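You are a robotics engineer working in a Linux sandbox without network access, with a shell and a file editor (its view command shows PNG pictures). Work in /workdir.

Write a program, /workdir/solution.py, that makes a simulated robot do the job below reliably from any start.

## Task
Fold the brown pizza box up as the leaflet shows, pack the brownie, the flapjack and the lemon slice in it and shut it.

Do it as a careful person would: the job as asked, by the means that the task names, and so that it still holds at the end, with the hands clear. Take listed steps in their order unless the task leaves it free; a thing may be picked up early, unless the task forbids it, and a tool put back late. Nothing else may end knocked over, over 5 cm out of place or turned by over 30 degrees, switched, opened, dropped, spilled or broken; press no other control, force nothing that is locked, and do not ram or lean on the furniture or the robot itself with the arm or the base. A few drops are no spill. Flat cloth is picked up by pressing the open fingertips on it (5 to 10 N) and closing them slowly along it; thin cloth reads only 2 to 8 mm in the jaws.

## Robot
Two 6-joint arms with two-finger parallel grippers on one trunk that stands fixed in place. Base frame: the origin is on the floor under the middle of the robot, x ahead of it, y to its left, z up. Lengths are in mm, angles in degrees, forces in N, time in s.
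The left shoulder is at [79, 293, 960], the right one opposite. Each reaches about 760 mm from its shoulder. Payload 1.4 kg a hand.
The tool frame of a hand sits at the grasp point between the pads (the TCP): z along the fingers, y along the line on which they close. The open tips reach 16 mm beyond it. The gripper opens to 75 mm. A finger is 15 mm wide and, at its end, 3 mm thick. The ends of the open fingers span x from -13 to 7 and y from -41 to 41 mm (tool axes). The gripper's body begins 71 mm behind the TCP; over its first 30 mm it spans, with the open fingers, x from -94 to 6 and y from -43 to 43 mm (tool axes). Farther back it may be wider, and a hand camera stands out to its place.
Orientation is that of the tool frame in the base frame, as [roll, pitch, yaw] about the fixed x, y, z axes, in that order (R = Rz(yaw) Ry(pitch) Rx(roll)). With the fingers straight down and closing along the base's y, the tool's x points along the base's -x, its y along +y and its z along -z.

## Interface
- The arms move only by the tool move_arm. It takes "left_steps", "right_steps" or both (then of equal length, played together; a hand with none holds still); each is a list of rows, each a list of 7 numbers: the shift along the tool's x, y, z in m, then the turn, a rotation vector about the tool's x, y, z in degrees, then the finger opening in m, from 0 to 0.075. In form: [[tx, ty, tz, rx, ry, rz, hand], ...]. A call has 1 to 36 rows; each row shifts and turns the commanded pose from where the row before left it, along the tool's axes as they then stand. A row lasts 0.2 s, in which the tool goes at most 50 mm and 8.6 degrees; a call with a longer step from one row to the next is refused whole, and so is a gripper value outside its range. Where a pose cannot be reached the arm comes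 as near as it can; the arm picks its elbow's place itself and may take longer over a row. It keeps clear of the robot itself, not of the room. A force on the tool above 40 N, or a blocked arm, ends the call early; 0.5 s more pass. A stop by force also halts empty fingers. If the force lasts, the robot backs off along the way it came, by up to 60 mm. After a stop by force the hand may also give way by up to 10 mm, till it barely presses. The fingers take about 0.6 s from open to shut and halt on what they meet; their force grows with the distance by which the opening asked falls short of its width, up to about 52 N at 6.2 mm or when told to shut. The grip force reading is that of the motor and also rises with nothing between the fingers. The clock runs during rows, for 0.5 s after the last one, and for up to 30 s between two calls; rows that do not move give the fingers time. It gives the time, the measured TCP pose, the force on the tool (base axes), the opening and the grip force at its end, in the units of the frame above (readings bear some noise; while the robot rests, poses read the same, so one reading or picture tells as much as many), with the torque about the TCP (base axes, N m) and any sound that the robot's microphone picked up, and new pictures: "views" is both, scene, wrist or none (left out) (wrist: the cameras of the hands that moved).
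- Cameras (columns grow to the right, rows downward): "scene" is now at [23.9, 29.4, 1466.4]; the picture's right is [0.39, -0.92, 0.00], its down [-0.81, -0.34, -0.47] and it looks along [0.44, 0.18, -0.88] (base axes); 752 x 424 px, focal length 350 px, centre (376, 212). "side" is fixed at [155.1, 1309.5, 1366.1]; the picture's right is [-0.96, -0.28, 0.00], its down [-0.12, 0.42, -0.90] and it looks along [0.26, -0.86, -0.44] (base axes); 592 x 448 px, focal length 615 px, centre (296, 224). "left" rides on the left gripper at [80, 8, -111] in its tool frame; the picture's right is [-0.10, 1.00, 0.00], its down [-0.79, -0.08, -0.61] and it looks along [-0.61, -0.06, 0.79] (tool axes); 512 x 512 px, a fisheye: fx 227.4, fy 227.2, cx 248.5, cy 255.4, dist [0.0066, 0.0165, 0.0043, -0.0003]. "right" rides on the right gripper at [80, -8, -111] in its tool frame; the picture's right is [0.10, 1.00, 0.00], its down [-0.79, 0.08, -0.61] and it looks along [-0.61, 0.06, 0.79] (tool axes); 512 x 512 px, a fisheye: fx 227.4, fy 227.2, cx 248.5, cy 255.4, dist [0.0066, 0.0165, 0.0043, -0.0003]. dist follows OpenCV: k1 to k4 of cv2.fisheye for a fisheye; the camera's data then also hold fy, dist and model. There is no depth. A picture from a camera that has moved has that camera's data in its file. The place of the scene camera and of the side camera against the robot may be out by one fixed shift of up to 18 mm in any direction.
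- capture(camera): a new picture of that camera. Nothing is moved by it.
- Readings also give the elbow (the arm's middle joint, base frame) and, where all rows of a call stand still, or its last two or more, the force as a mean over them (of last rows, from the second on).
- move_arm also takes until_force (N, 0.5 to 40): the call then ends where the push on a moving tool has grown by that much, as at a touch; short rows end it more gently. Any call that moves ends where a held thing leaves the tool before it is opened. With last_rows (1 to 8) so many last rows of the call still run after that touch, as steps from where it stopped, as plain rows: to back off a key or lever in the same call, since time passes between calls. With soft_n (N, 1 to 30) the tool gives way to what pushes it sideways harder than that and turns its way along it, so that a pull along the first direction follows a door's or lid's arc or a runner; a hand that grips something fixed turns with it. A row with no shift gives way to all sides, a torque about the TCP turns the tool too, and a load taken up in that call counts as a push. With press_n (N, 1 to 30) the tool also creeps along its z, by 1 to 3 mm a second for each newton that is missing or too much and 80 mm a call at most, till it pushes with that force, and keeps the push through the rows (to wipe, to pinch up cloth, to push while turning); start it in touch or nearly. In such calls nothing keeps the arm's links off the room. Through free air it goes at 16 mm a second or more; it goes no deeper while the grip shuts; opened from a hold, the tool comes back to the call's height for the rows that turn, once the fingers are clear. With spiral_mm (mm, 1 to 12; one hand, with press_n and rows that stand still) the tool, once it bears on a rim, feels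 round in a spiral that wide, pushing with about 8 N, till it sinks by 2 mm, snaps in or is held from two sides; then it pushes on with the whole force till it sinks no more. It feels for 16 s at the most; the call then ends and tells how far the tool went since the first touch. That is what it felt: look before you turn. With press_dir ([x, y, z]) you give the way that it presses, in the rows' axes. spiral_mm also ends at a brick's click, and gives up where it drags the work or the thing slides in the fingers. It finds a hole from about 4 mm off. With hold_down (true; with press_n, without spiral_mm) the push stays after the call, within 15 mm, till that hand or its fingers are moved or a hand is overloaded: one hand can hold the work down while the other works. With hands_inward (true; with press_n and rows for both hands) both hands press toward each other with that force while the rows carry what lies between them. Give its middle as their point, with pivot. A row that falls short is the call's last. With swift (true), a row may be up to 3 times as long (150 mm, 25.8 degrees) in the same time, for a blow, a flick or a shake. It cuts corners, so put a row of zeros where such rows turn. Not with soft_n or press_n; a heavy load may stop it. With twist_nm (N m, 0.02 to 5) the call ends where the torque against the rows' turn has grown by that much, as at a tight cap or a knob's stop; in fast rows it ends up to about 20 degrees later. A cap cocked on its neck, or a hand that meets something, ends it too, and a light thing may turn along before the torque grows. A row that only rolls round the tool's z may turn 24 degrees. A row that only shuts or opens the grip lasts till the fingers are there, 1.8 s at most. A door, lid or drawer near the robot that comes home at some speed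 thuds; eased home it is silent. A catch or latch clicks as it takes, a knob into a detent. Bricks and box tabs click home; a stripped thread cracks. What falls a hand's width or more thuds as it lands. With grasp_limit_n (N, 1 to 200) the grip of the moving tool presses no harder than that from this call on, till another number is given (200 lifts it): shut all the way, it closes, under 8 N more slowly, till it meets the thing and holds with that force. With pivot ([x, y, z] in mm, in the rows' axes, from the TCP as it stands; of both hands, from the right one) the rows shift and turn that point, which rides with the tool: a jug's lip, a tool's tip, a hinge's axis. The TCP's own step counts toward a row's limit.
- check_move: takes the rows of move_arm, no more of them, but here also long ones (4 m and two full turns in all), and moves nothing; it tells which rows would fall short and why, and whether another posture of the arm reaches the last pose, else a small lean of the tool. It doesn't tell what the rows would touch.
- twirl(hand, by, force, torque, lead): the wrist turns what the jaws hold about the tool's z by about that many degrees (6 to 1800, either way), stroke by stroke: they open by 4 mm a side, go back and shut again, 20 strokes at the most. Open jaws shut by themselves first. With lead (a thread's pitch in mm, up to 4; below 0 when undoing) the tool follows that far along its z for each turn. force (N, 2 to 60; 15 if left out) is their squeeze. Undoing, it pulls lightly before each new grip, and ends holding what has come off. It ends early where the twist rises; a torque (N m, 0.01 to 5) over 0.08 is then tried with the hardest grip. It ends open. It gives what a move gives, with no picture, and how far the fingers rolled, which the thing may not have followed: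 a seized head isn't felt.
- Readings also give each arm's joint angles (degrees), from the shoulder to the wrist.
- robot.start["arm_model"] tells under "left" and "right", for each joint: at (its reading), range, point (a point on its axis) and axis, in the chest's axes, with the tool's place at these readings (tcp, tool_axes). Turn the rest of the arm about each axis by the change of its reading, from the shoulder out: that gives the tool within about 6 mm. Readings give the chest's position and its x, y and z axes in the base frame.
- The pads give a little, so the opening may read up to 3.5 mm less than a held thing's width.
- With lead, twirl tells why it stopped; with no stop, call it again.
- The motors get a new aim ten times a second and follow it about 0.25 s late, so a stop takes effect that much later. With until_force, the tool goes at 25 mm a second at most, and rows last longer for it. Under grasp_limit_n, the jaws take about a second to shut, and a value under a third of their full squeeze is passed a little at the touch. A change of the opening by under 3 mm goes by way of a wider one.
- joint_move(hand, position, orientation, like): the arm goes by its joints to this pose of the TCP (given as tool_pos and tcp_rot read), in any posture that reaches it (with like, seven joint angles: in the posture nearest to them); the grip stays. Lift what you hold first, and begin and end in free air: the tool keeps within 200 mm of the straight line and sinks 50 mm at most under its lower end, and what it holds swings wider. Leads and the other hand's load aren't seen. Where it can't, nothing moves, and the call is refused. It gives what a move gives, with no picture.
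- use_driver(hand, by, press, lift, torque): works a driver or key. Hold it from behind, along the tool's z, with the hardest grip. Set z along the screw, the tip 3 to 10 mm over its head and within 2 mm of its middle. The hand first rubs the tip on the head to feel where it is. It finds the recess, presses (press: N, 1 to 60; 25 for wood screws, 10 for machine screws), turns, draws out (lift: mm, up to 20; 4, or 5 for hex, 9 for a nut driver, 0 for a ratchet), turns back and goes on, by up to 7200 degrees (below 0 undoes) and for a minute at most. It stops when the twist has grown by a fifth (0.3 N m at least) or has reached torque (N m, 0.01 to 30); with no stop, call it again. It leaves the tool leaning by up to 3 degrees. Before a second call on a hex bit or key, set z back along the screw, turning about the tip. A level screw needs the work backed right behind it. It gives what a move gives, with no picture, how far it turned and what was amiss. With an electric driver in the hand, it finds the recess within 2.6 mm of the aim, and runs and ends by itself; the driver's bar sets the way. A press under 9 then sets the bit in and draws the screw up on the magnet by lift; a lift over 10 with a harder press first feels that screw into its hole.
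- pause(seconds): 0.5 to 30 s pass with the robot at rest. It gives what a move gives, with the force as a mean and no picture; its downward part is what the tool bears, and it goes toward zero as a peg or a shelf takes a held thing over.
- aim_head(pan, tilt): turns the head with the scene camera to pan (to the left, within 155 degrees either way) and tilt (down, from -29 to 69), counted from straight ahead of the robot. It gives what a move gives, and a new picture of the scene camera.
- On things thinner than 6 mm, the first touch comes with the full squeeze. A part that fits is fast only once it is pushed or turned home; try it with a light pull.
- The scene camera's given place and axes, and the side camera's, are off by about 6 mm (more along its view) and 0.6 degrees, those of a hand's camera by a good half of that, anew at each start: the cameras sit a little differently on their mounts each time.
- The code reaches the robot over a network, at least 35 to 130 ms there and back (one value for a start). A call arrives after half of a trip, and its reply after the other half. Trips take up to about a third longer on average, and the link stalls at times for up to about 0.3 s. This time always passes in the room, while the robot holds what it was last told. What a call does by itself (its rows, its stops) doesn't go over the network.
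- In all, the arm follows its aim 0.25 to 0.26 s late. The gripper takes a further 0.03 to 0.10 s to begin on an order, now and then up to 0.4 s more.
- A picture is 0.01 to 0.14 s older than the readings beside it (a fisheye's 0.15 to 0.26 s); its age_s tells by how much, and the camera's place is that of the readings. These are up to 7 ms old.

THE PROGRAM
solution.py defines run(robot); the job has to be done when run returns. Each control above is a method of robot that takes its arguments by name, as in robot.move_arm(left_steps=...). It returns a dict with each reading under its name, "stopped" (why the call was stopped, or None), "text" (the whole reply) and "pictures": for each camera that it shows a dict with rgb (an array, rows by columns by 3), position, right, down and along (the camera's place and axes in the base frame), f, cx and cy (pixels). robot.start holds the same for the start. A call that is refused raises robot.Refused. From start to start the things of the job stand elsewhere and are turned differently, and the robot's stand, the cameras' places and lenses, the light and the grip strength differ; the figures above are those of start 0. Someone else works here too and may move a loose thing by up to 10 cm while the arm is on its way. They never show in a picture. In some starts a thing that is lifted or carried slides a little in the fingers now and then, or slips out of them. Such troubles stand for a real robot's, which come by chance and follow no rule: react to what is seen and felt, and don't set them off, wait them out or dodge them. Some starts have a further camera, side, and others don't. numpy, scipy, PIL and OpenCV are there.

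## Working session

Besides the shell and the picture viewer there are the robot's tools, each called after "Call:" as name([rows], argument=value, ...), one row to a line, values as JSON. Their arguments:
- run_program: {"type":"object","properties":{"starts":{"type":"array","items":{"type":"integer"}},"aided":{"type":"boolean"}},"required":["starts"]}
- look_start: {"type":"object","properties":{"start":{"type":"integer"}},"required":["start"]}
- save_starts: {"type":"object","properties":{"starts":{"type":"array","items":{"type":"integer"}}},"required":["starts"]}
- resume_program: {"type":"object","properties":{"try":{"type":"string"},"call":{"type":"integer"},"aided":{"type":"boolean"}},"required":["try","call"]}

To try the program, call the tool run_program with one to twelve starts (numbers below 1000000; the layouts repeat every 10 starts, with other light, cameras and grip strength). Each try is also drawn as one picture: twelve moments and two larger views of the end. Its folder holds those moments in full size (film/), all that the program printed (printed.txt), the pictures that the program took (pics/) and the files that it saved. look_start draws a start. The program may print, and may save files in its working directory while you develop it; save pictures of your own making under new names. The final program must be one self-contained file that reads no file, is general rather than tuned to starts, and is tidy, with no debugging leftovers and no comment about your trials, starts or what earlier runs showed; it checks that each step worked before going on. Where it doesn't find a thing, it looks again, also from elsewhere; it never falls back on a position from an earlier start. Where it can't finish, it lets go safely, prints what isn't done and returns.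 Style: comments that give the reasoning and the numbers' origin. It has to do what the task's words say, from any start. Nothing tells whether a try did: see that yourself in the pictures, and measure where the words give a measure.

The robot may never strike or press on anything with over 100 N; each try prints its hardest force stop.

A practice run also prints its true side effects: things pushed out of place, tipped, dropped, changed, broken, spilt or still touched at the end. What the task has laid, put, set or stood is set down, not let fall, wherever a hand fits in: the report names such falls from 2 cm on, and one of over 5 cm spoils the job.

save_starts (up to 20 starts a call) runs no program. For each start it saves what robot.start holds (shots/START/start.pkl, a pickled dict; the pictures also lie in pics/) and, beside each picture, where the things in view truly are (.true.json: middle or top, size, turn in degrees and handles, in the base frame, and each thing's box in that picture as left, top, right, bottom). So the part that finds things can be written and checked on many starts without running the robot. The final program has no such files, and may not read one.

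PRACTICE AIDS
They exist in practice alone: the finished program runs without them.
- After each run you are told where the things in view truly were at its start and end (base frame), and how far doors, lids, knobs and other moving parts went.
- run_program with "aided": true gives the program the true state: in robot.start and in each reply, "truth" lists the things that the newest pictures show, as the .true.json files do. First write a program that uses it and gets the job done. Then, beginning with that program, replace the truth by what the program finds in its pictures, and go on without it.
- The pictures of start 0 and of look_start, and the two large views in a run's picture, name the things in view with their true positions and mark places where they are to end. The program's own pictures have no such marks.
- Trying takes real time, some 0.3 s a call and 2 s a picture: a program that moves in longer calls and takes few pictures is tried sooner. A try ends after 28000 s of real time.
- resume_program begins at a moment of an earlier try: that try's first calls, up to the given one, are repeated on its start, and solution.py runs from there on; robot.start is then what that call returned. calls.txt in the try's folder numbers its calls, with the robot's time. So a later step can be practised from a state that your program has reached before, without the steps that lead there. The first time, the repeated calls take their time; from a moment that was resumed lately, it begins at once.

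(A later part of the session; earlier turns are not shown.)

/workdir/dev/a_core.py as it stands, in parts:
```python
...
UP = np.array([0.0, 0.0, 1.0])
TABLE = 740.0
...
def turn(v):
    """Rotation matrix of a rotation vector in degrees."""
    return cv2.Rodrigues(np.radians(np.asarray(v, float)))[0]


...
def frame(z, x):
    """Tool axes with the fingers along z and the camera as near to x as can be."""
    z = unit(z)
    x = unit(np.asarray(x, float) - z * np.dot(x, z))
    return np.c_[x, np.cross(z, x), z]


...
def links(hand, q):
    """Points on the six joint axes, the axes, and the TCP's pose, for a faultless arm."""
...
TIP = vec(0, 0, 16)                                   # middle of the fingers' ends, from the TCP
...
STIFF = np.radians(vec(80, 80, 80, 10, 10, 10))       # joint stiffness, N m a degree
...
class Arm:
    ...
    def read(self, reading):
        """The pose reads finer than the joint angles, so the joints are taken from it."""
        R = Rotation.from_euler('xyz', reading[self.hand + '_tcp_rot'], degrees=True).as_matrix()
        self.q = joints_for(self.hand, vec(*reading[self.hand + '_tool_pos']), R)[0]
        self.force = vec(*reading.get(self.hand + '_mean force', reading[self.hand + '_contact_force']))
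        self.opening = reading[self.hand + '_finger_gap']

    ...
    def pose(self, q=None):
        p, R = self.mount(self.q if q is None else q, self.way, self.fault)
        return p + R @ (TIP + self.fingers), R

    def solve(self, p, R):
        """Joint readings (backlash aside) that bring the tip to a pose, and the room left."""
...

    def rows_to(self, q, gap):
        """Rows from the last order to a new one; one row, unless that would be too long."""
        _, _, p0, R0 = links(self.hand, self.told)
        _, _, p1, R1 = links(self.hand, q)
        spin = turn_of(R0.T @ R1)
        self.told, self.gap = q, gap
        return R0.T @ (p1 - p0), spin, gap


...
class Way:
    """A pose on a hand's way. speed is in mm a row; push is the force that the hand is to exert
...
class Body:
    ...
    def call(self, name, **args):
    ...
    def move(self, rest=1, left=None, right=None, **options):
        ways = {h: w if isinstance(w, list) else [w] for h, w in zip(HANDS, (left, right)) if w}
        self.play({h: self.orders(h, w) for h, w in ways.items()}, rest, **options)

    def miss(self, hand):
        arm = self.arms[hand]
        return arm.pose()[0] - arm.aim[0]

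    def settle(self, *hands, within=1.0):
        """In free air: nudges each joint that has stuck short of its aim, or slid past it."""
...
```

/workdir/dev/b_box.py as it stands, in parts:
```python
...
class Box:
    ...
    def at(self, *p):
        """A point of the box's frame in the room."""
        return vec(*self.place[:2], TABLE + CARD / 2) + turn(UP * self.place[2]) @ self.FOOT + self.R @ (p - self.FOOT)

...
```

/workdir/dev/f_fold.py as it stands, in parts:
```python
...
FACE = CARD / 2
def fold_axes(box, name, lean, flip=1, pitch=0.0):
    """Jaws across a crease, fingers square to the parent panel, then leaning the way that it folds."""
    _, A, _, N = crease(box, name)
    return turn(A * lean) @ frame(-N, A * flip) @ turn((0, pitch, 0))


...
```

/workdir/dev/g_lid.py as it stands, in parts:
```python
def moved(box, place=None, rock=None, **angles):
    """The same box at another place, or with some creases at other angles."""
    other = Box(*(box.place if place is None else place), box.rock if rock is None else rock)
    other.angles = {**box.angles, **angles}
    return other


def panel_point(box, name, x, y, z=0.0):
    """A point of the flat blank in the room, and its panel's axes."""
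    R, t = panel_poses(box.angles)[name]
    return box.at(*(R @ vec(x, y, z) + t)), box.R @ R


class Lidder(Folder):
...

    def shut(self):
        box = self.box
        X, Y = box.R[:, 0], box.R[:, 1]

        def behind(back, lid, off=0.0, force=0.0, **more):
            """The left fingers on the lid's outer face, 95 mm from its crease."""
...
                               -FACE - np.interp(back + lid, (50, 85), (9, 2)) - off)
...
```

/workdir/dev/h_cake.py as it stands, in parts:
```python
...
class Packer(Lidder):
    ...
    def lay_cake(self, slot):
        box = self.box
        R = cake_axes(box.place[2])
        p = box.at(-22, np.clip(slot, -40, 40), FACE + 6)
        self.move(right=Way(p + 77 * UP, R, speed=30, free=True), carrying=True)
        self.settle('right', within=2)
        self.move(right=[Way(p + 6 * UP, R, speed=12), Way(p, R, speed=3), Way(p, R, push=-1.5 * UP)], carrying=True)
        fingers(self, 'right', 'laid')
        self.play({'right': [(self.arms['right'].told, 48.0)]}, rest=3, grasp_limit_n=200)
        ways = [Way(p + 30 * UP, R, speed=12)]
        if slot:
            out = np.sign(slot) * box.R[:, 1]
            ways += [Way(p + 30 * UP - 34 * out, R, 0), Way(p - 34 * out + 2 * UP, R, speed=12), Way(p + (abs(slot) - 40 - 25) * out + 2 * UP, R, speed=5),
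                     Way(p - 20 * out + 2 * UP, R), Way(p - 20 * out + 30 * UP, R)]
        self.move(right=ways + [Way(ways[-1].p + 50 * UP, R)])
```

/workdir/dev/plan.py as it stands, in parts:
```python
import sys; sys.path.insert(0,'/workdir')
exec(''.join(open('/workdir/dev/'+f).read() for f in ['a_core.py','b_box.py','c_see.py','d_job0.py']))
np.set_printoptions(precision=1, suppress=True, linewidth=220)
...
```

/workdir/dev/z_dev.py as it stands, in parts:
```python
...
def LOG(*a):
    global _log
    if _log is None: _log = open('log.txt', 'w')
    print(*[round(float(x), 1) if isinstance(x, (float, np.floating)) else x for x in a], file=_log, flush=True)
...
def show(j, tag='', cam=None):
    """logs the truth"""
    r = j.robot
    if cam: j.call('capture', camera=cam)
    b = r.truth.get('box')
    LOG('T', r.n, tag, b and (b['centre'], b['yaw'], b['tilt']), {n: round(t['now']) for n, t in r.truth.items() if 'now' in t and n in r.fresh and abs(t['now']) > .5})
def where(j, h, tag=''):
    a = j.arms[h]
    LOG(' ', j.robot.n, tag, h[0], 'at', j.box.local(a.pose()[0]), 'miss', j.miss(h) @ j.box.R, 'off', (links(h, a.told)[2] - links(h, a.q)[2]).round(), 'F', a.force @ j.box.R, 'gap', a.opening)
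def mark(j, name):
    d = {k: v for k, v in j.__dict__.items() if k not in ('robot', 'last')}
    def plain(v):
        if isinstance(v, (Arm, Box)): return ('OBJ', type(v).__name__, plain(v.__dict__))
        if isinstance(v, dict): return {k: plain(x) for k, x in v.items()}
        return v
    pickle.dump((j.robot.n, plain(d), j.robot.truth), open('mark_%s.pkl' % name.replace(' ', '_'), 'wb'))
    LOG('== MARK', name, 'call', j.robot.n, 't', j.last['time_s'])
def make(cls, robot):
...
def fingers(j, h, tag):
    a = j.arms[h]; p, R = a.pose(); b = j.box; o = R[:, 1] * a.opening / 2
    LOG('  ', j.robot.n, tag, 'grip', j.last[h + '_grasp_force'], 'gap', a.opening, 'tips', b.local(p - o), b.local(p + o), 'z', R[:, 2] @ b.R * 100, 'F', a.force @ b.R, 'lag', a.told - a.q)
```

```bash
cd /workdir; ./lg 200; cd dev; ./vw . -n 6 -k 0.55 left right
```

```text
flapjack True [475, -177, 750] 128 0
 317 cake grip 15.3 gap 40.1 tips [-49.4 -195.9 3.2] [-10.9 -184.5 2.4] z [2.8 -16.2 -98.6] F [4. -0. -0.9] lag [-0.4 -1.7 0.5 0.3 0.6 0.5]
 318 lifted grip 15.3 gap 40.1 tips [-42.7 -197.1 84.5] [-4.2 -186. 84.5] z [5. -16.9 -98.4] F [0.7 0.5 -2.9] lag [-0.5 -1.6 -1.4 1.1 0.4 -0.4]
 321 laid grip 14.1 gap 39.9 tips [-26.9 17. 4.4] [-27.2 56.9 4.] z [16. -0.8 -98.7] F [1.9 0.9 5.2] lag [0. 1.8 0.4 -1. 0.5 0.6]
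flapjack True [389, 52, 753] -161 0
brownie True [327, -165, 750] 137 0
 333 cake grip 15.3 gap 39.6 tips [-177.8 -132.1 5.] [-142.2 -114.7 4.8] z [6.9 -15.2 -98.6] F [2.3 0.7 -0.8] lag [-0.4 -1.4 0.1 1. -0.2 -0.3]
 334 lifted grip 16.2 gap 39.6 tips [-174.5 -132.2 84.3] [-138.9 -114.9 84.7] z [8.4 -15.1 -98.5] F [0.1 0.9 -3.5] lag [-0.4 -1.1 -1.7 1.8 -0.2 -0.3]
 339 laid grip 16 gap 39.6 tips [-26.2 -60.9 9.5] [-26. -21.3 9.3] z [16.3 -0.6 -98.7] F [2.7 -0.8 7.] lag [0. 1.8 0.5 -1.4 0.5 0.3]
brownie True [425, -48, 753] -157 0
lemon slice True [594, -144, 750] 126 0
 346 on cake r at [97.7 -201.9 21.7] miss [-1.7 2.6 1.4] off [-14. -5. -27.] F [-3.7 0.6 6.7] gap 0
 347 drawn r at [-25.2 -210.1 20.2] miss [-4. 2.4 -0.2] off [-14. -11. -6.] F [5. -0.9 3.3] gap 0
lemon slice True [482, -197, 750] 123 0
 355 cake grip 8.6 gap 39.9 tips [-43.6 -214.4 2.3] [-4.6 -206.2 2.6] z [4.2 -16.5 -98.5] F [-2.1 0.5 2.3] lag [-0.5 1. -0.1 0.4 -0.2 -0.2]
 356 lifted grip 8.7 gap 39.9 tips [-45. -214.3 82.3] [-6. -206.1 82.2] z [3.2 -16.4 -98.6] F [0.6 -0.1 -2.8] lag [-0.7 -1.7 -1.8 1.6 -0.3 -0.5]
 361 laid grip 8.8 gap 39.9 tips [-22.2 -19.4 4.6] [-21.9 20.5 4.9] z [17.6 0.5 -98.4] F [1.2 0.1 2.9] lag [0.1 1.4 0.1 0.2 -0.2 0.2]
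lemon slice True [406, 1, 753] -160 0
T 365 ([423, 9, 741], 21, 0) {back 34, wing- 89, inner 100, flap 68}
== MARK M1 call 365 t 680
 # 374 [heard click, click]
 374 wall grip 55.5 gap 8.5 tips [-7. -91.9 23.] [-7.1 -83.4 23.2] z [32.3 1.9 -94.6] F [1.6 0.2 7.5] lag [-0.1 1.6 1.1 -0.2 -0.2 0.9]
== MARK M2 call 375 t 692.4
 377 up l at [-4.7 53.4 173.4] miss [-4.7 -5.9 -4.5] off [1. 0. -6.] F [0.2 2.3 1.8] gap 0
T 378 ([429, 86, 741], 5, 0) {back 90, top 81, lid 22, wing- 89, inner 100, flap 68, wing+ 89}
 379 stop r at [-16.6 -89.4 51.] miss [-6.6 -3.4 -6.4] off [-1. -1. -4.] F [-0.5 -0.2 2.4] gap 35.8
T 380 ([430, 86, 741], 5, 0) {back 90, top 80, lid 22, wing- 89, inner 99, flap 72, wing+ 89}
 381 half l at [-3.6 18.1 106.5] miss [-3.6 -2.7 -3.7] off [-7. -1. -9.] F [0.6 2. 2.9] gap 0
T 382 ([430, 86, 741], 5, 0) {back 90, top 80, lid 58, wing- 89, inner 99, flap 72, wing+ 89}
== MARK N call 382 t 703.4
 384 low l at [-3.4 9.8 89.9] miss [-3.4 -1.4 -4.8] off [-9. -1. -11.] F [1.8 0.7 3.6] gap 0
T 385 ([430, 86, 741], 5, 0) {back 90, top 80, lid 69, wing- 89, inner 99, flap 72, wing+ 89}
 390 astride grip 0 gap 50.3 tips [-5.8 -100.6 93.9] [-5.8 -52.2 107.7] z [32.5 26. -90.9] F [2.9 2.3 0.6] lag [-0.7 -1.1 0.7 -0.4 -0.5 -0.]
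T 391 ([429, 86, 741], 5, 0) {back 90, top 80, lid 71, wing- 89, inner 99, flap 72, wing+ 89}
 392 fence l at [-0.7 104.1 24.5] miss [-0.7 -4. -0.5] off [0. -2. -2.] F [-3.9 1.8 1.4] gap 0
T 393 ([429, 86, 741], 5, 0) {back 90, top 80, lid 71, wing- 89, inner 99, flap 72}
== MARK O call 393 t 716.7
 394 tucked grip 3.2 gap 37.3 tips [-13.8 -91.1 71.3] [-11.7 -62.4 95.] z [30.6 59.3 -74.5] F [-2. -8.8 6.6] lag [1.6 1.5 0.1 -6.3 -5.5 2.3]
 394 r at [-12.7 -76.8 83.1] miss [-12.7 -14.2 -15.3] off [-5. 28. 8.] F [-2. -8.8 6.6] gap 37.3
 394 l at [0.3 98.4 25.8] miss [0.3 -9.7 0.8] off [6. -25. 3.] F [-3.1 7.3 2.5] gap 0
T 395 ([429, 82, 741], 4, 0) {back 90, top 80, lid 77, wing- 89, inner 99, flap 79}
 397 tucked grip 2.9 gap 37.4 tips [-10.8 -86.9 72.5] [-9.3 -58.6 96.9] z [31.3 61. -72.8] F [-1.4 -11.7 5.7] lag [2.7 1.1 -0.4 -6.4 -7.2 2.9]
 397 r at [-10.1 -72.8 84.7] miss [-10.1 -10.3 -13.7] off [-12. 38. 17.] F [-1.4 -11.7 5.7] gap 37.4
 397 l at [0.9 101.6 25.9] miss [0.9 -6.5 0.9] off [6. -28. 3.] F [-2.2 8.1 3.4] gap 0
T 398 ([431, 86, 741], 5, 0) {back 90, top 80, lid 77, wing- 89, inner 99, flap 80}
 399 in grip 0.1 gap 36.6 tips [-0.9 -84.7 64.4] [-0.4 -64.4 94.8] z [32.4 78.3 -53.] F [-2.7 -14.3 12.4] lag [2.8 2.7 0.8 -2.9 0. 0.9]
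 399 r at [-0.6 -74.6 79.6] miss [-0.6 -6.3 12.8] off [-19. 16. -18.] F [-2.7 -14.3 12.4] gap 36.6
T 400 ([435, 93, 741], 8, 0) {back 90, top 81, lid 79, wing- 89, inner 98, flap 76}
== MARK P call 400 t 723.3
 401 free grip 0.6 gap 64.3 tips [-2.2 -115.9 59.3] [-2.7 -53.9 76.2] z [33. 25. -91.] F [-4.7 -3.7 0.6] lag [-0.1 1.2 -0.5 2.7 1.8 -0.6]
T 402 ([437, 90, 741], 8, 0) {back 90, top 81, lid 82, wing- 89, inner 98, flap 64}
 403 home grip 0.1 gap 64 tips [-4.2 -118.9 44.4] [-4.7 -57. 60.8] z [33.8 24.4 -90.9] F [-1.2 -3.5 18.9] lag [-0.1 5.5 2.6 2.2 2.4 -0.7]
T 404 ([437, 89, 741], 8, 0) {back 90, top 81, lid 87, wing- 89, inner 98, flap 30}
== MARK Q call 404 t 728.5
T 408 left alone ([437, 90, 741], 8, 0) {back 84, top 81, lid 64, wing- 89, inner 98, flap 50, wing+ 89}
T 410 later ([437, 90, 741], 8, 0) {back 84, top 81, lid 64, wing- 89, inner 98, flap 50, wing+ 89}
/workdir/runs/065_start4 ['435_left', '362_right', '379_right', '380_right', '398_right', '399_right', '405_right', '421_right', '437_right', '439_right', '442_right', '448_right', '451_right', '453_right', '456_right', '458_right', '460_right', '462_right', '466_right', '469_right']
```

View /workdir/tmp/a.png

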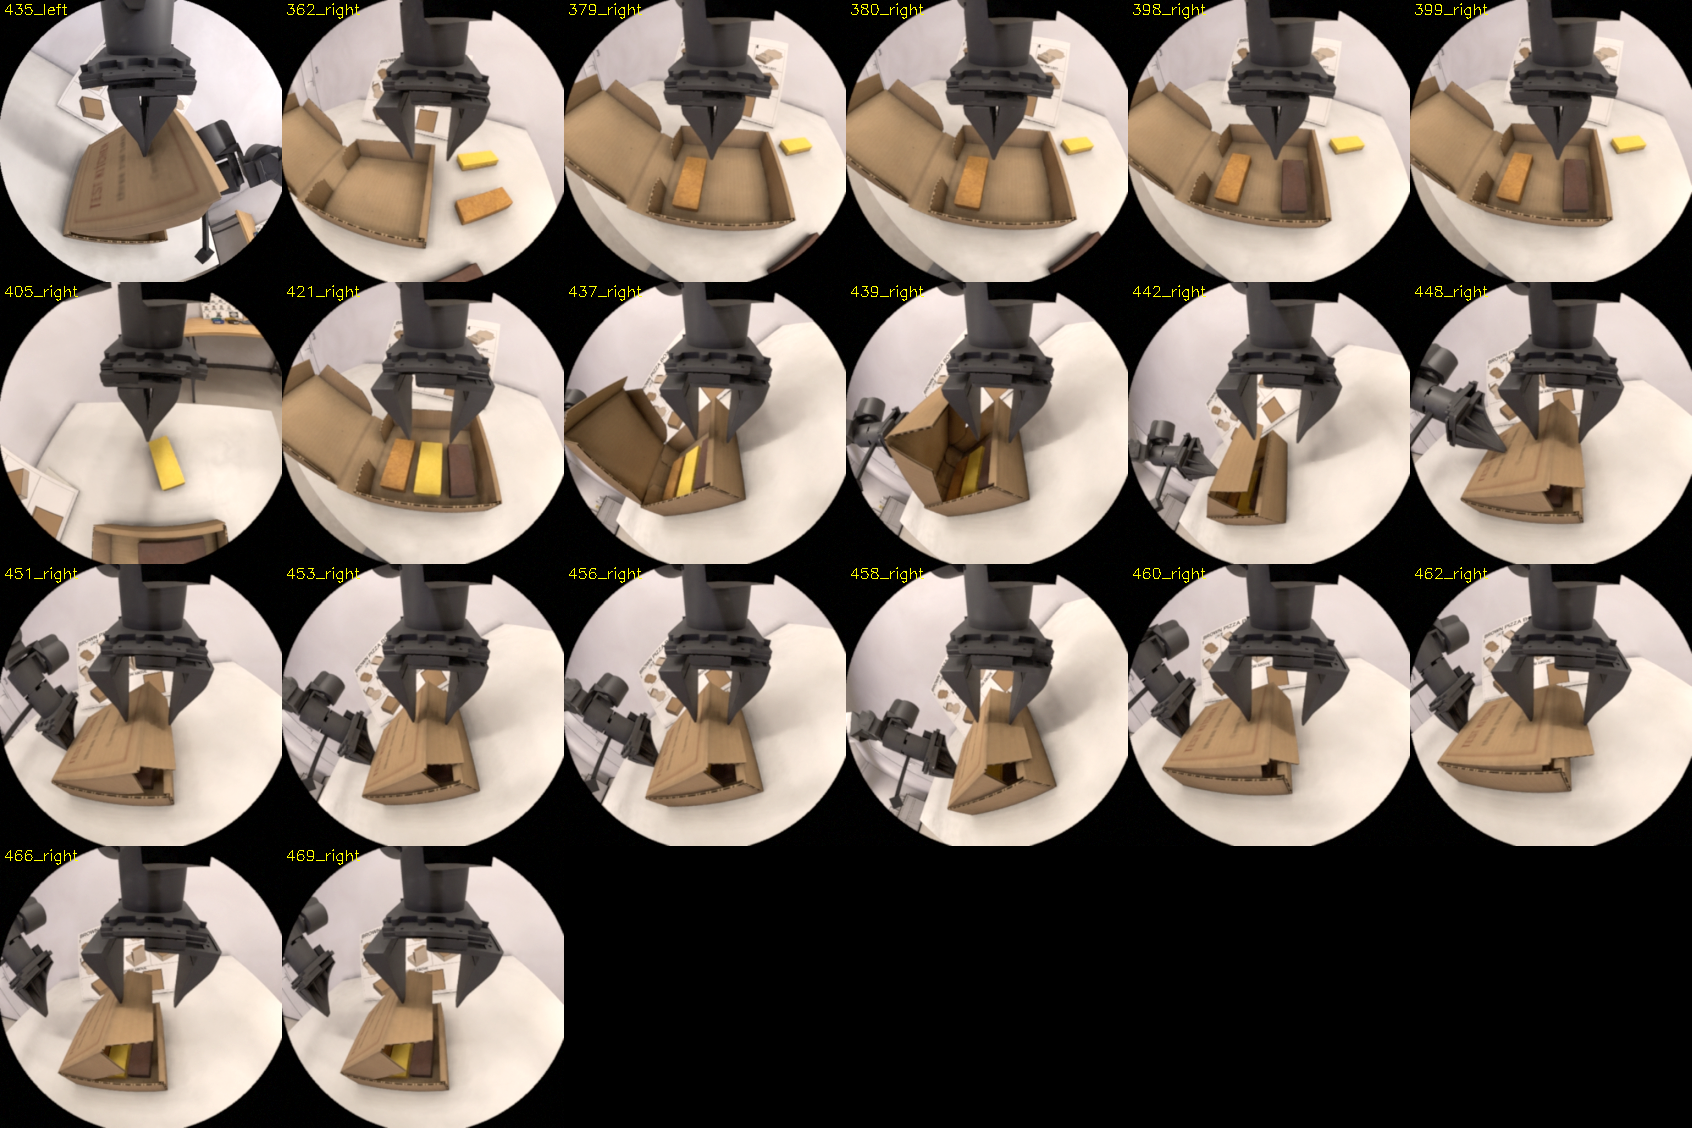

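```bash
cd /workdir/dev; python3 - <<'EOF'
s=open('a_core.py').read()
s=s.replace('''    def rows_to(self, q, gap):''','''    def force_for(self, shift):
        """The change of push that would move the tip so far, were it free."""
        P, A, tcp, axes = links(self.hand, self.q)
        J = np.cross(A, tcp + axes @ TIP - P)
        return np.linalg.solve(J.T @ (J * np.radians(1 / STIFF)[:, None]) / 1000, shift)

    def rows_to(self, q, gap):''')
open('a_core.py','w').write(s)
s=open('g_lid.py').read()
a=s.index("    def shut(self):")
s=s[:a]+'''    def behind_lid(self, back, lid, off=0.0, force=0.0, **more):
        """The left fingers on the lid's outer face."""
        box = self.box
        p, P = panel_point(moved(box, back=back, lid=lid), 'lid', 0, 149.5 + np.interp(back + lid, (95, 125), (158, 95)),
                           -FACE - np.interp(back + lid, (50, 85), (9, 2)) - off)
        tilt = np.interp(back + lid, (40, 90, 160), (-45, -38, -45))
        return Way(p, fold_axes(box, 'back', tilt, -1, -15), 0, push=force * P[:, 2], **more)

    def stop_way(self, tilt, z, gap, off=0.0):
        box = self.box
        R = fold_axes(box, 'back', tilt, -1, self.grip[1])
        return Way(box.at(self.grip[0], -98 - off, z) + gap / 2 * turn(box.R[:, 0] * tilt) @ box.R[:, 1], R, gap)

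    def lower_lid(self):
        box, behind, stop = self.box, self.behind_lid, self.stop_way
        rest = box.angles['back'], box.angles['lid']
        first = behind(*rest, 25)
        self.move(left=[Way(first.p + 35 * box.R[:, 1] + 45 * UP, first.R, 0, free=True), first])
        self.move(left=[behind(t, rest[1] + (t - rest[0]) / 6, force=min((t - rest[0]) / 10, 1.7)) for t in np.linspace(rest[0], 90, 10)])
        where(self, 'left', 'up'); show(self, '', 'left')
        # The right hand turns out of the lid's way about its outer finger, which stays as a stop.
        self.move(right=[stop(0, 19, 30), stop(5, 42, 36), stop(25, 44, 36), stop(48, 44, 36)])
        self.move(left=[behind(90, t, force=2.0) for t in np.arange(25, 56, 6)])
        where(self, 'left', 'half'); show(self, '', 'right'); mark(self, 'N')

    def tuck(self):
        box, stop = self.box, self.stop_way
        X, Y = box.R[:, 0], box.R[:, 1]
        right = self.arms['right']

        def astride(lid, flap, **more):
            """The right fingers astride the lid's front edge: one on the lid, one on the flap."""
            now = moved(box, back=90, lid=lid, flap=flap)
            upper = panel_point(now, 'lid', 0, 333 - 30, -FACE - 1)[0]
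            lower = panel_point(now, 'flap', 0, 333 + 34, -FACE - 1)[0]
            return Way((upper + lower) / 2, frame(-np.cross(X, upper - lower), -X) @ turn((0, -22, 0)),
                       np.linalg.norm(upper - lower), **more)
        self.move(right=[stop(48, 48, 36, 20), stop(45, 70, 50, 70)])
        self.move(left=self.behind_lid(90, 60, force=2.2))
        flap = box.angles['flap']
        w = astride(63, flap)
        self.move(right=[Way(w.p - 45 * w.R[:, 2] - 40 * Y, w.R, w.gap), Way(w.p - 30 * w.R[:, 2], w.R)])
        self.settle('right', within=2)
        self.move(right=astride(63, flap, speed=8, push=-1.2 * UP))
        fingers(self, 'right', 'astride'); show(self, '', 'right')
        p, R = self.arms['left'].aim
        fence, F = box.at(0, 96.6 + FACE + 7, 25), fold_axes(box, 'back', -5, -1, -10)
        self.move(left=[Way(p + 30 * UP, R), Way(fence + 30 * Y + 70 * UP, F), Way(fence + 20 * Y, F), Way(fence, F, speed=6, push=-Y)])
        where(self, 'left', 'fence'); show(self, '', 'right'); mark(self, 'O')
        fence, push, brace = self.arms['left'].pose()[0], -1.2 * UP, -Y
        steps = [(63, t) for t in np.linspace(flap, 118, 7)[1:]] + [(63, 118), (67, 118), (71, 116), (75, 113), (78, 110), (80, 108)]
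        for k, (lid, t) in enumerate(steps):
            push = push + (2.2 * Y if k < 3 else 0)
            self.move(right=astride(lid, t, push=push, speed=6), left=Way(fence, F, push=brace - (push @ Y) * Y))
            LOG('   ', lid, round(t), 'push', push @ box.R, 'miss', self.miss('right') @ box.R, 'L', self.miss('left') @ box.R); show(self, '', 'right')
            push = push - 0.7 * right.force_for(self.miss('right'))
            push = push * min(1, 13 / np.linalg.norm(push))
            brace = brace - 0.5 * self.arms['left'].force_for(self.miss('left'))
        fingers(self, 'right', 'in'); mark(self, 'P')
        # The lower finger steps back; the upper one pushes the lid home.
        w = astride(81, 108)
        tip = w.p + w.gap / 2 * w.R[:, 1] * np.sign(w.R[:, 1] @ Y)
        R = fold_axes(box, 'back', 15, -1, -20)
        off = 28 * R[:, 1] * np.sign(R[:, 1] @ Y)
        self.move(right=Way(tip - off, R, 56, push=-3 * UP, speed=6), left=Way(fence, F, push=-2 * Y))
        fingers(self, 'right', 'free'); show(self, '', 'right')
        tip[2] = TABLE + 56
        self.move(right=[Way(tip - off, R, push=-4 * UP, speed=6), Way(tip - off, R, push=-10 * UP)])
        fingers(self, 'right', 'home'); show(self, '', 'right'); mark(self, 'Q')
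        self.call('pause', seconds=10)
        self.move(left=[Way(fence + 15 * Y, F), Way(fence + 25 * Y + 100 * UP, F)])
        self.move(right=[Way(tip - off, R), Way(tip - off + 100 * UP, R, speed=10)])
        show(self, 'left alone', 'right')
        self.call('pause', seconds=20)
        show(self, 'later', 'right')
'''
open('g_lid.py','w').write(s)
EOF
sed -i 's/np.clip(slot, -40, 40)/np.clip(slot, -36, 36)/; s/abs(slot) - 40 - 25/abs(slot) - 36 - 25/' h_cake.py
cp e2.py e3.py; cat > e2.py <<'EOF'
def run(robot):
    j = make(Packer, robot); b = j.box
    j.tuck()
EOF
../mk -r 065 N f_fold.py g_lid.py h_cake.py e2.py && ./dry; sed -i 's/s\/inner 10\[1-4\](, )?\/\//s\/inner (10[1-4]|9[89])(, )?\/\/; s\/top 8[01](, )?\/\/; s\/wing. 89(, )?\/\/g/' ../lg
```

```text
resume 065_start4 call 382
dry ok
```

Call:
resume_program(try="065_start4", call=382, aided=true)

```text
start 4: the program ran to its end; ended at 775 s after 42 calls; force stops 0; side effects: none; picture: runs/066_start4/film.png
truly, at the start (base frame, mm): brown pizza box middle [389.0, 133.0, 741.0], turned -11.0 degrees; brownie middle [327.0, -165.0, 750.0], turned 137.0 degrees; brown pizza box inside top [389.0, 135.0, 743.0], turned -11.0 degrees; flapjack middle [475.0, -177.0, 750.0], turned 128.0 degrees; lemon slice middle [594.0, -144.0, 750.0], turned 126.0 degrees; brown pizza box left side middle [273.0, 156.0, 741.0], turned to 0.0 degrees (shut 90.0, open 0.0); brown pizza box back wall middle [412.0, 254.0, 741.0], turned to -0.0 degrees (shut 90.0, open 0.0); brown pizza box left back ear middle [296.0, 276.0, 741.0], turned to 0.0 degrees (shut 90.0, open 0.0); brown pizza box right side middle [505.0, 110.0, 741.0], turned to 0.0 degrees (shut 90.0, open 0.0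); brown pizza box front wall middle [365.0, 12.0, 741.0], turned to -0.0 degrees (shut 90.0, open 0.0); brown pizza box left front ear middle [249.0, 35.0, 741.0], turned to -0.0 degrees (shut 90.0, open 0.0); brown pizza box right back ear middle [528.0, 230.0, 741.0], turned to 0.0 degrees (shut 90.0, open 0.0); brown pizza box wall top middle [359.0, -17.0, 741.0], turned to -0.0 degrees (shut 90.0, open 0.0); brown pizza box lid middle [435.0, 370.0, 741.0], turned to 0.0 degrees (shut 90.0, open 0.0); brown pizza box left lid wing middle [330.0, 394.0, 741.0], turned to 0.0 degrees (shut 90.0, open 0.0); brown pizza box inner wall middle [353.0, -46.0, 741.0], turned to -0.0 degrees (shut 90.0, open 0.0)
truly, at the end (base frame, mm): brown pizza box middle [428.0, 81.0, 741.0], turned 4.0 degrees; brownie middle [417.0, 29.0, 753.0], turned -179.0 degrees; brown pizza box inside top [428.0, 82.0, 743.0], turned 4.0 degrees; flapjack middle [408.0, 131.0, 753.0], turned -177.0 degrees; lemon slice middle [410.0, 77.0, 753.0], turned -176.0 degrees; brown pizza box wall top middle [436.0, -13.0, 795.0], turned to 80.6 degrees (shut 90.0, open 0.0); brown pizza box back wall middle [421.0, 177.0, 768.0], turned to 88.9 degrees (shut 90.0, open 0.0); brown pizza box inner wall middle [435.0, -9.0, 769.0], turned to 98.5 degrees (shut 90.0, open 0.0); brown pizza box left back ear middle [359.0, 169.0, 768.0], turned to 89.5 degrees (shut 90.0, open 0.0); brown pizza box front wall middle [436.0, -16.0, 768.0], turned to 89.5 degrees (shut 90.0, open 0.0); brown pizza box right back ear middle [483.0, 179.0, 768.0], turned to 89.5 degrees (shut 90.0, open 0.0); brown pizza box lid flap middle [435.0, -5.0, 766.0], turned to 86.9 degrees (shut 90.0, open 0.0); brown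 pizza box lid middle [428.0, 87.0, 791.0], turned to 93.1 degrees (shut 90.0, open 0.0); brown pizza box left front ear middle [373.0, -17.0, 768.0], turned to 89.6 degrees (shut 90.0, open 0.0); brown pizza box right front ear middle [498.0, -8.0, 768.0], turned to 89.6 degrees (shut 90.0, open 0.0); brown pizza box left lid wing middle [341.0, 77.0, 770.0], turned to 89.2 degrees (shut 90.0, open 0.0)
truly, parts that move: brown pizza box left side turns from 90 (shut) to 0 (open) degrees: 0 at the start, 0 to 89.5 on the way, 89.5 at the end; brown pizza box back wall turns from 90 (shut) to 0 (open) degrees: -0 at the start, -0 to 90.5 on the way, 88.9 at the end; brown pizza box left back ear turns from 90 (shut) to 0 (open) degrees: 0 at the start, 0 to 90 on the way, 89.5 at the end; brown pizza box right side turns from 90 (shut) to 0 (open) degrees: 0 at the start, 0 to 88.8 on the way, 88.8 at the end; brown pizza box front wall turns from 90 (shut) to 0 (open) degrees: -0 at the start, -0 to 90.1 on the way, 89.5 at the end; brown pizza box left front ear turns from 90 (shut) to 0 (open) degrees: -0 at the start, -0 to 89.7 on the way, 89.6 at the end; brown pizza box right back ear turns from 90 (shut) to 0 (open) degrees: 0 at the start, 0 to 90 on the way, 89.5 at the end; brown pizza box wall top turns from 90 (shut) to 0 (open) degrees: -0 at the start, -0 to 80.6 on the way, 80.6 at the end
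```

```bash
cd /workdir; ./lg 170; cd dev; ./vw . -n 6 -k 0.9 -c 80,160,400,450 right
```

```text
 387 astride grip 0.2 gap 55.3 tips [-1.8 -95.5 113.8] [-2.1 -40.8 122.3] z [36.7 14.5 -91.9] F [-2.9 -0.9 1.7] lag [-0.6 1.4 -0.3 -0.4 0.1 -0.3]
T 388 ([430, 86, 741], 5, 0) {back 90, lid 65, flap 72, }
 389 fence l at [-0.7 104. 24.9] miss [-0.7 -1.1 -0.1] off [1. -5. -3.] F [-4.4 2.9 0.8] gap 0.2
T 390 ([430, 86, 741], 5, 0) {back 90, lid 64, flap 72, }
== MARK O call 390 t 714.9
 63 76 push [-0. 2.2 -1.2] miss [-6.7 4.7 -5.8] L [-0.7 -4.5 0.4]
T 392 ([428, 82, 741], 4, 0) {back 90, lid 65, flap 88, }
 63 85 push [0.2 3.4 0.1] miss [-4.4 11.2 2.2] L [-1. -5.3 0.2]
T 394 ([428, 82, 741], 4, 0) {back 90, lid 61, flap 105, }
 63 93 push [0.5 4.2 0.4] miss [-3.3 15.3 7.3] L [-0.7 -5.7 0.3]
T 396 ([428, 81, 741], 4, 0) {back 90, lid 58, flap 115, }
 63 101 push [0.9 2.4 0.2] miss [-1.1 10.3 4.6] L [-0.6 -5.1 0.2]
T 398 ([428, 81, 741], 4, 0) {back 90, lid 59, flap 118, }
 63 110 push [0.9 1. 0.4] miss [0.2 4.6 3.1] L [0.6 -1.4 -0.1]
T 400 ([429, 81, 741], 5, 0) {back 89, lid 62, flap 117, }
 63 118 push [0.8 0.3 0.4] miss [0.7 0.1 0.8] L [1.7 0.6 -0.1]
T 402 ([429, 81, 741], 5, 0) {back 90, lid 63, flap 120, }
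 63 118 push [0.8 0.4 0.2] miss [0.6 0.2 1.1] L [1.6 0.4 -0.1]
T 404 ([429, 81, 741], 5, 0) {back 89, lid 63, flap 120, }
 67 118 push [0.8 0.5 0.1] miss [0.5 -1.1 -0.5] L [1.1 -0.2 -0.2]
T 406 ([429, 81, 741], 5, 0) {back 90, lid 67, flap 119, }
 71 116 push [0.8 0.6 0.1] miss [1. -0.7 -0.9] L [1. -0.3 -0.3]
T 408 ([429, 81, 741], 5, 0) {back 88, lid 74, flap 117, }
 75 113 push [0.6 0.5 0.3] miss [1.3 -0.2 0.5] L [1.1 0.6 -0.4]
T 410 ([429, 81, 741], 5, 0) {back 88, lid 77, flap 112, }
 78 110 push [0.5 0.6 0.3] miss [1.4 -0.4 0.3] L [0.9 0.8 -0.5]
T 412 ([429, 81, 741], 5, 0) {back 87, lid 81, flap 108, }
 80 108 push [0.3 0.6 0.4] miss [1. -0.1 1.9] L [0.6 0.4 -0.5]
T 414 ([429, 82, 741], 5, 0) {back 87, lid 82, flap 105, }
 414 in grip 0.1 gap 42.2 tips [1.2 -81.8 52.2] [0.9 -54.3 84.3] z [37.9 70.5 -59.9] F [0.4 -0.6 2.6] lag [-0.2 0.8 0.4 0.2 -0.5 0.6]
== MARK P call 414 t 732.3
 415 free grip 0.3 gap 56.2 tips [-2.8 -109.7 58.8] [-3. -55.3 72.8] z [33. 23.6 -91.4] F [-4. -2.9 1.3] lag [0. 1.4 -0.9 2.2 1. -0.5]
T 416 ([428, 81, 741], 4, 0) {back 90, lid 84, flap 94, }
 417 home grip 0.5 gap 56.2 tips [-9.4 -114.5 35.6] [-9.4 -59.8 48.8] z [31.9 22.3 -92.1] F [-0.9 -2.6 14.7] lag [-0. 4.5 2.2 2.2 1.8 -0.6]
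T 418 ([428, 81, 741], 4, 0) {back 90, lid 92, flap 88, }
== MARK Q call 418 t 737.9
T 422 left alone ([428, 81, 741], 4, 0) {back 89, lid 93, flap 87, }
T 424 later ([428, 81, 741], 4, 0) {back 89, lid 93, flap 87, }
/workdir/runs/066_start4 ['441_right', '447_right', '450_right', '452_right', '454_right', '456_right', '458_right', '460_right', '462_right', '464_right', '466_right', '468_right', '470_right', '472_right', '474_right', '476_right', '478_right', '483_right', '485_right']
```

View /workdir/tmp/a.png

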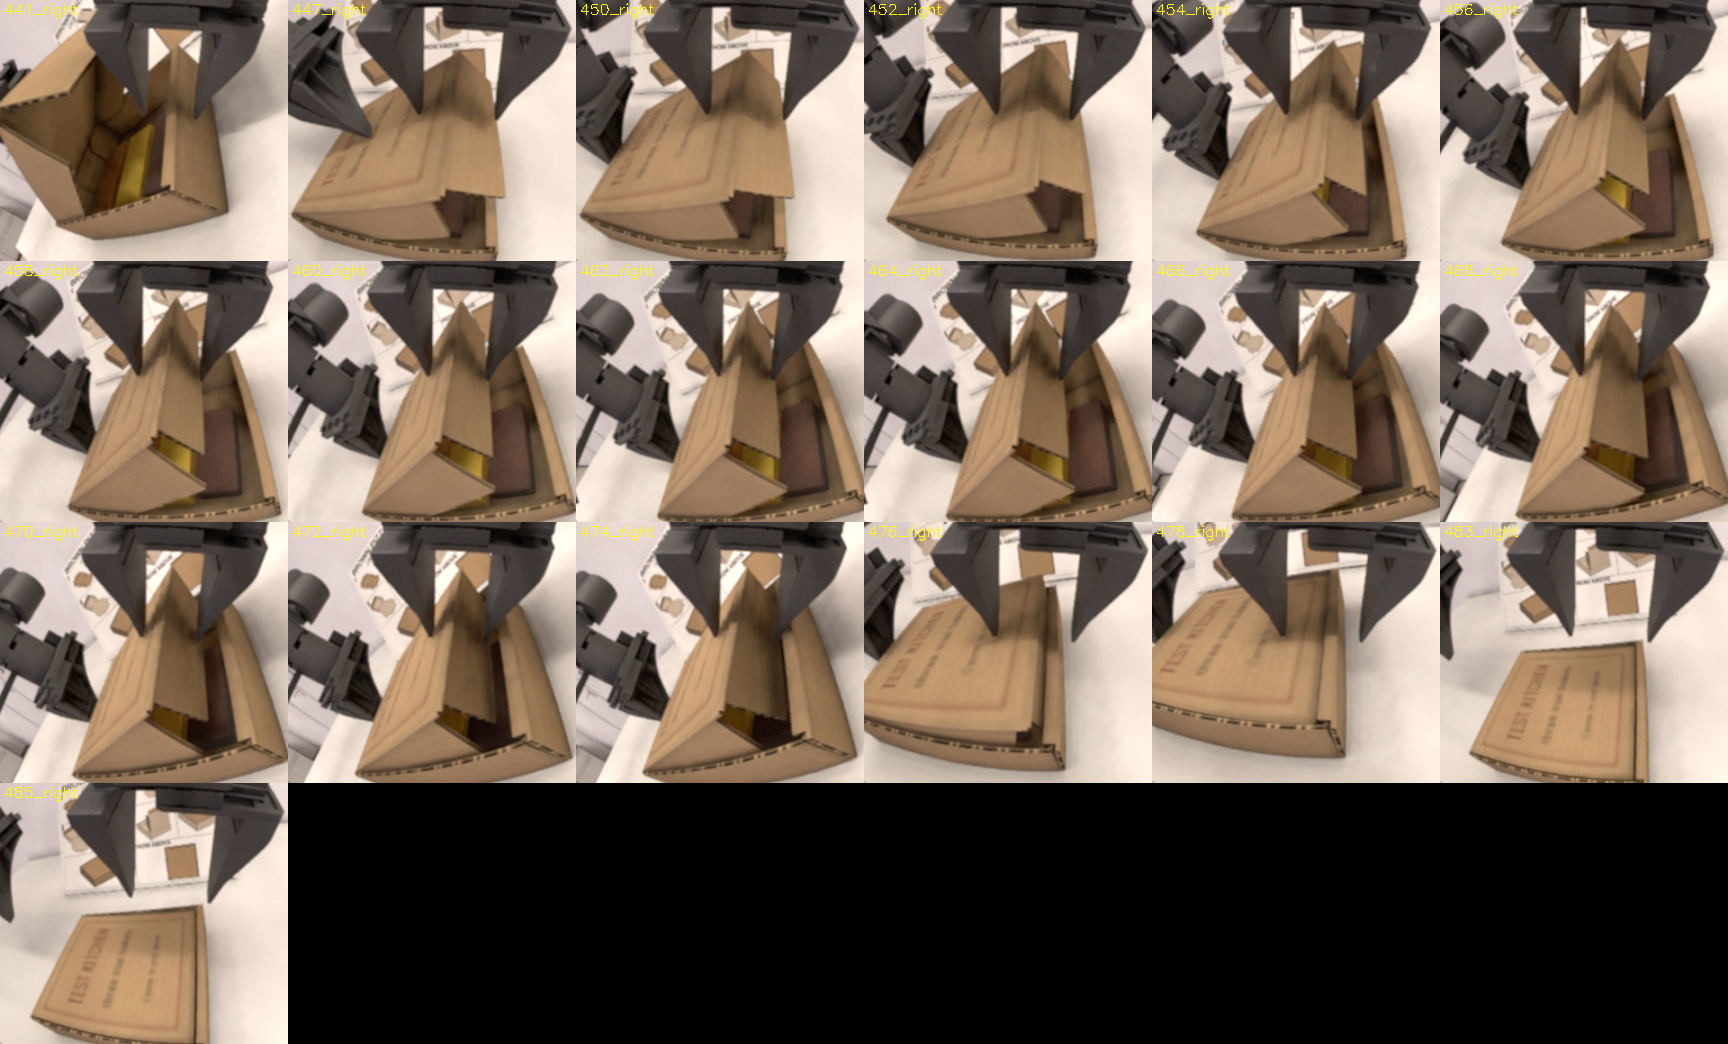

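```bash
cd /workdir; cp -r dev tmp/dev_0123; for r in 048 052 054 061; do echo $r $(ls runs/$r*/pics/*left.png | xargs -n1 basename | tr '\n' ' ' | sed 's/_left.png//g'); grep -h "look\|MARK" runs/$r*/log.txt | cut -c1-150; done; ls runs/054*/pics | head -8; cat runs/054*/pics/$(ls runs/054*/pics | grep left.json | tail -1) | head -c 600
```

```text
048 043 050 133 143 145 148 150 152 154 156 158 160
T 32 look ([406.0, 112.0, 742.0], 21.0, 0) {}
T 37 look ([423.0, 102.0, 742.0], 33.0, 0) {}
== MARK A call 37 t 83.2
T 110 look ([425.0, 103.0, 741.0], 33.0, 0) {'side-': 2}
== MARK B call 110 t 155.1
052 053 095 107 110 112 115 117 119 123 127 132 138 144 150 152 154 158 161 163 165 169 173 234
T 71 look ([424.0, 102.0, 741.0], 33.0, 0) {'side-': 87, 'back ear-': -13, 'front ear-': -13}
== MARK B call 71 t 144.4
T 103 look ([425.0, 102.0, 741.0], 33.0, 0) {'side-': 87, 'back ear-': -13, 'side+': 86, 'front ear-': -13, 'back ear+': -11, 'front ear+': -11}
== MARK C call 103 t 205.9
T 108 look ([424.0, 106.0, 742.0], 8.0, 0) {'side-': 86, 'back ear-': -13, 'side+': 86, 'front ear-': -13, 'back ear+': -11, 'inner': 1, 'front ear+':
T 113 look ([422.0, 106.0, 742.0], 5.0, 0) {'side-': 86, 'back ear-': -13, 'side+': 86, 'front ear-': -13, 'back ear+': -11, 'front ear+': -11}
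== MARK D call 113 t 233.5
T 139 look ([427.0, 108.0, 741.0], 3.0, 0) {'side-': 87, 'back ear-': 1, 'side+': 81, 'front': 1, 'front ear-': -13, 'back ear+': 89, 'front ear+': -1
== MARK E call 139 t 291.0
== MARK F call 160 t 335.2
== MARK G call 175 t 355.8
== MARK H call 191 t 370.4
T 195 look ([428.0, 109.0, 741.0], 3.0, 0) {'side-': 87, 'back ear-': 1, 'side+': 87, 'front': 52, 'front ear-': 85, 'back ear+': 88, 'top': 16, 'inne
054 145 154 156 158 161 164 167 169 174 176 178 180 184 186 189 193 270
T 156 look ([423.0, 106.0, 741.0], 5.0, 0) {'side-': 88, 'back ear-': 86, 'side+': 87, 'front ear-': -13, 'back ear+': 85, 'front ear+': -11}
== MARK E call 156 t 310.4
== MARK F call 195 t 374.6
== MARK G call 208 t 394.4
== MARK H call 224 t 408.7
T 228 look ([423.0, 106.0, 742.0], 5.0, 0) {'side-': 88, 'back ear-': 86, 'side+': 87, 'front ear-': 90, 'back ear+': 85, 'front ear+': 88}
== MARK I call 228 t 417.1
061 277
== MARK G call 210 t 398.5
== MARK G2 call 218 t 409.5
== MARK H call 231 t 423.8
T 233 look ([427.0, 115.0, 741.0], 6.0, 0) {'side-': 89, 'back ear-': 85, 'side+': 89, 'front': 90, 'front ear-': 90, 'back ear+': 84, 'top': 77, 'inn
== MARK I call 233 t 428.1
145_left.json
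145_left.png
154_left.json
154_left.png
156_left.json
156_left.png
158_left.json
158_left.png
{"position": [344.6, 182.7, 1054.9], "right": [0.5309, 0.8469, -0.0311], "down": [0.6231, -0.3651, 0.6917], "along": [0.5744, -0.3866, -0.7216], "f": 227.4, "cx": 248.5, "cy": 255.4, "fy": 227.2, "dist": [0.0066, 0.0165, 0.0043, -0.0003], "model": "fisheye", "age_s": 0.194}
```

```bash
cd /workdir/dev; python3 - <<'EOF'
import cv2,numpy as np
ims=[]
for f in ('052_start4/pics/173_left','054_start4/pics/270_left'):
    im=cv2.imread(f'/workdir/runs/{f}.png')[::-1,::-1][170:500,20:400]
    ims.append(cv2.resize(im,None,fx=2,fy=2,interpolation=cv2.INTER_CUBIC))
cv2.imwrite('/workdir/tmp/a.png',np.hstack(ims))
EOF
```

```text
(no output)
```

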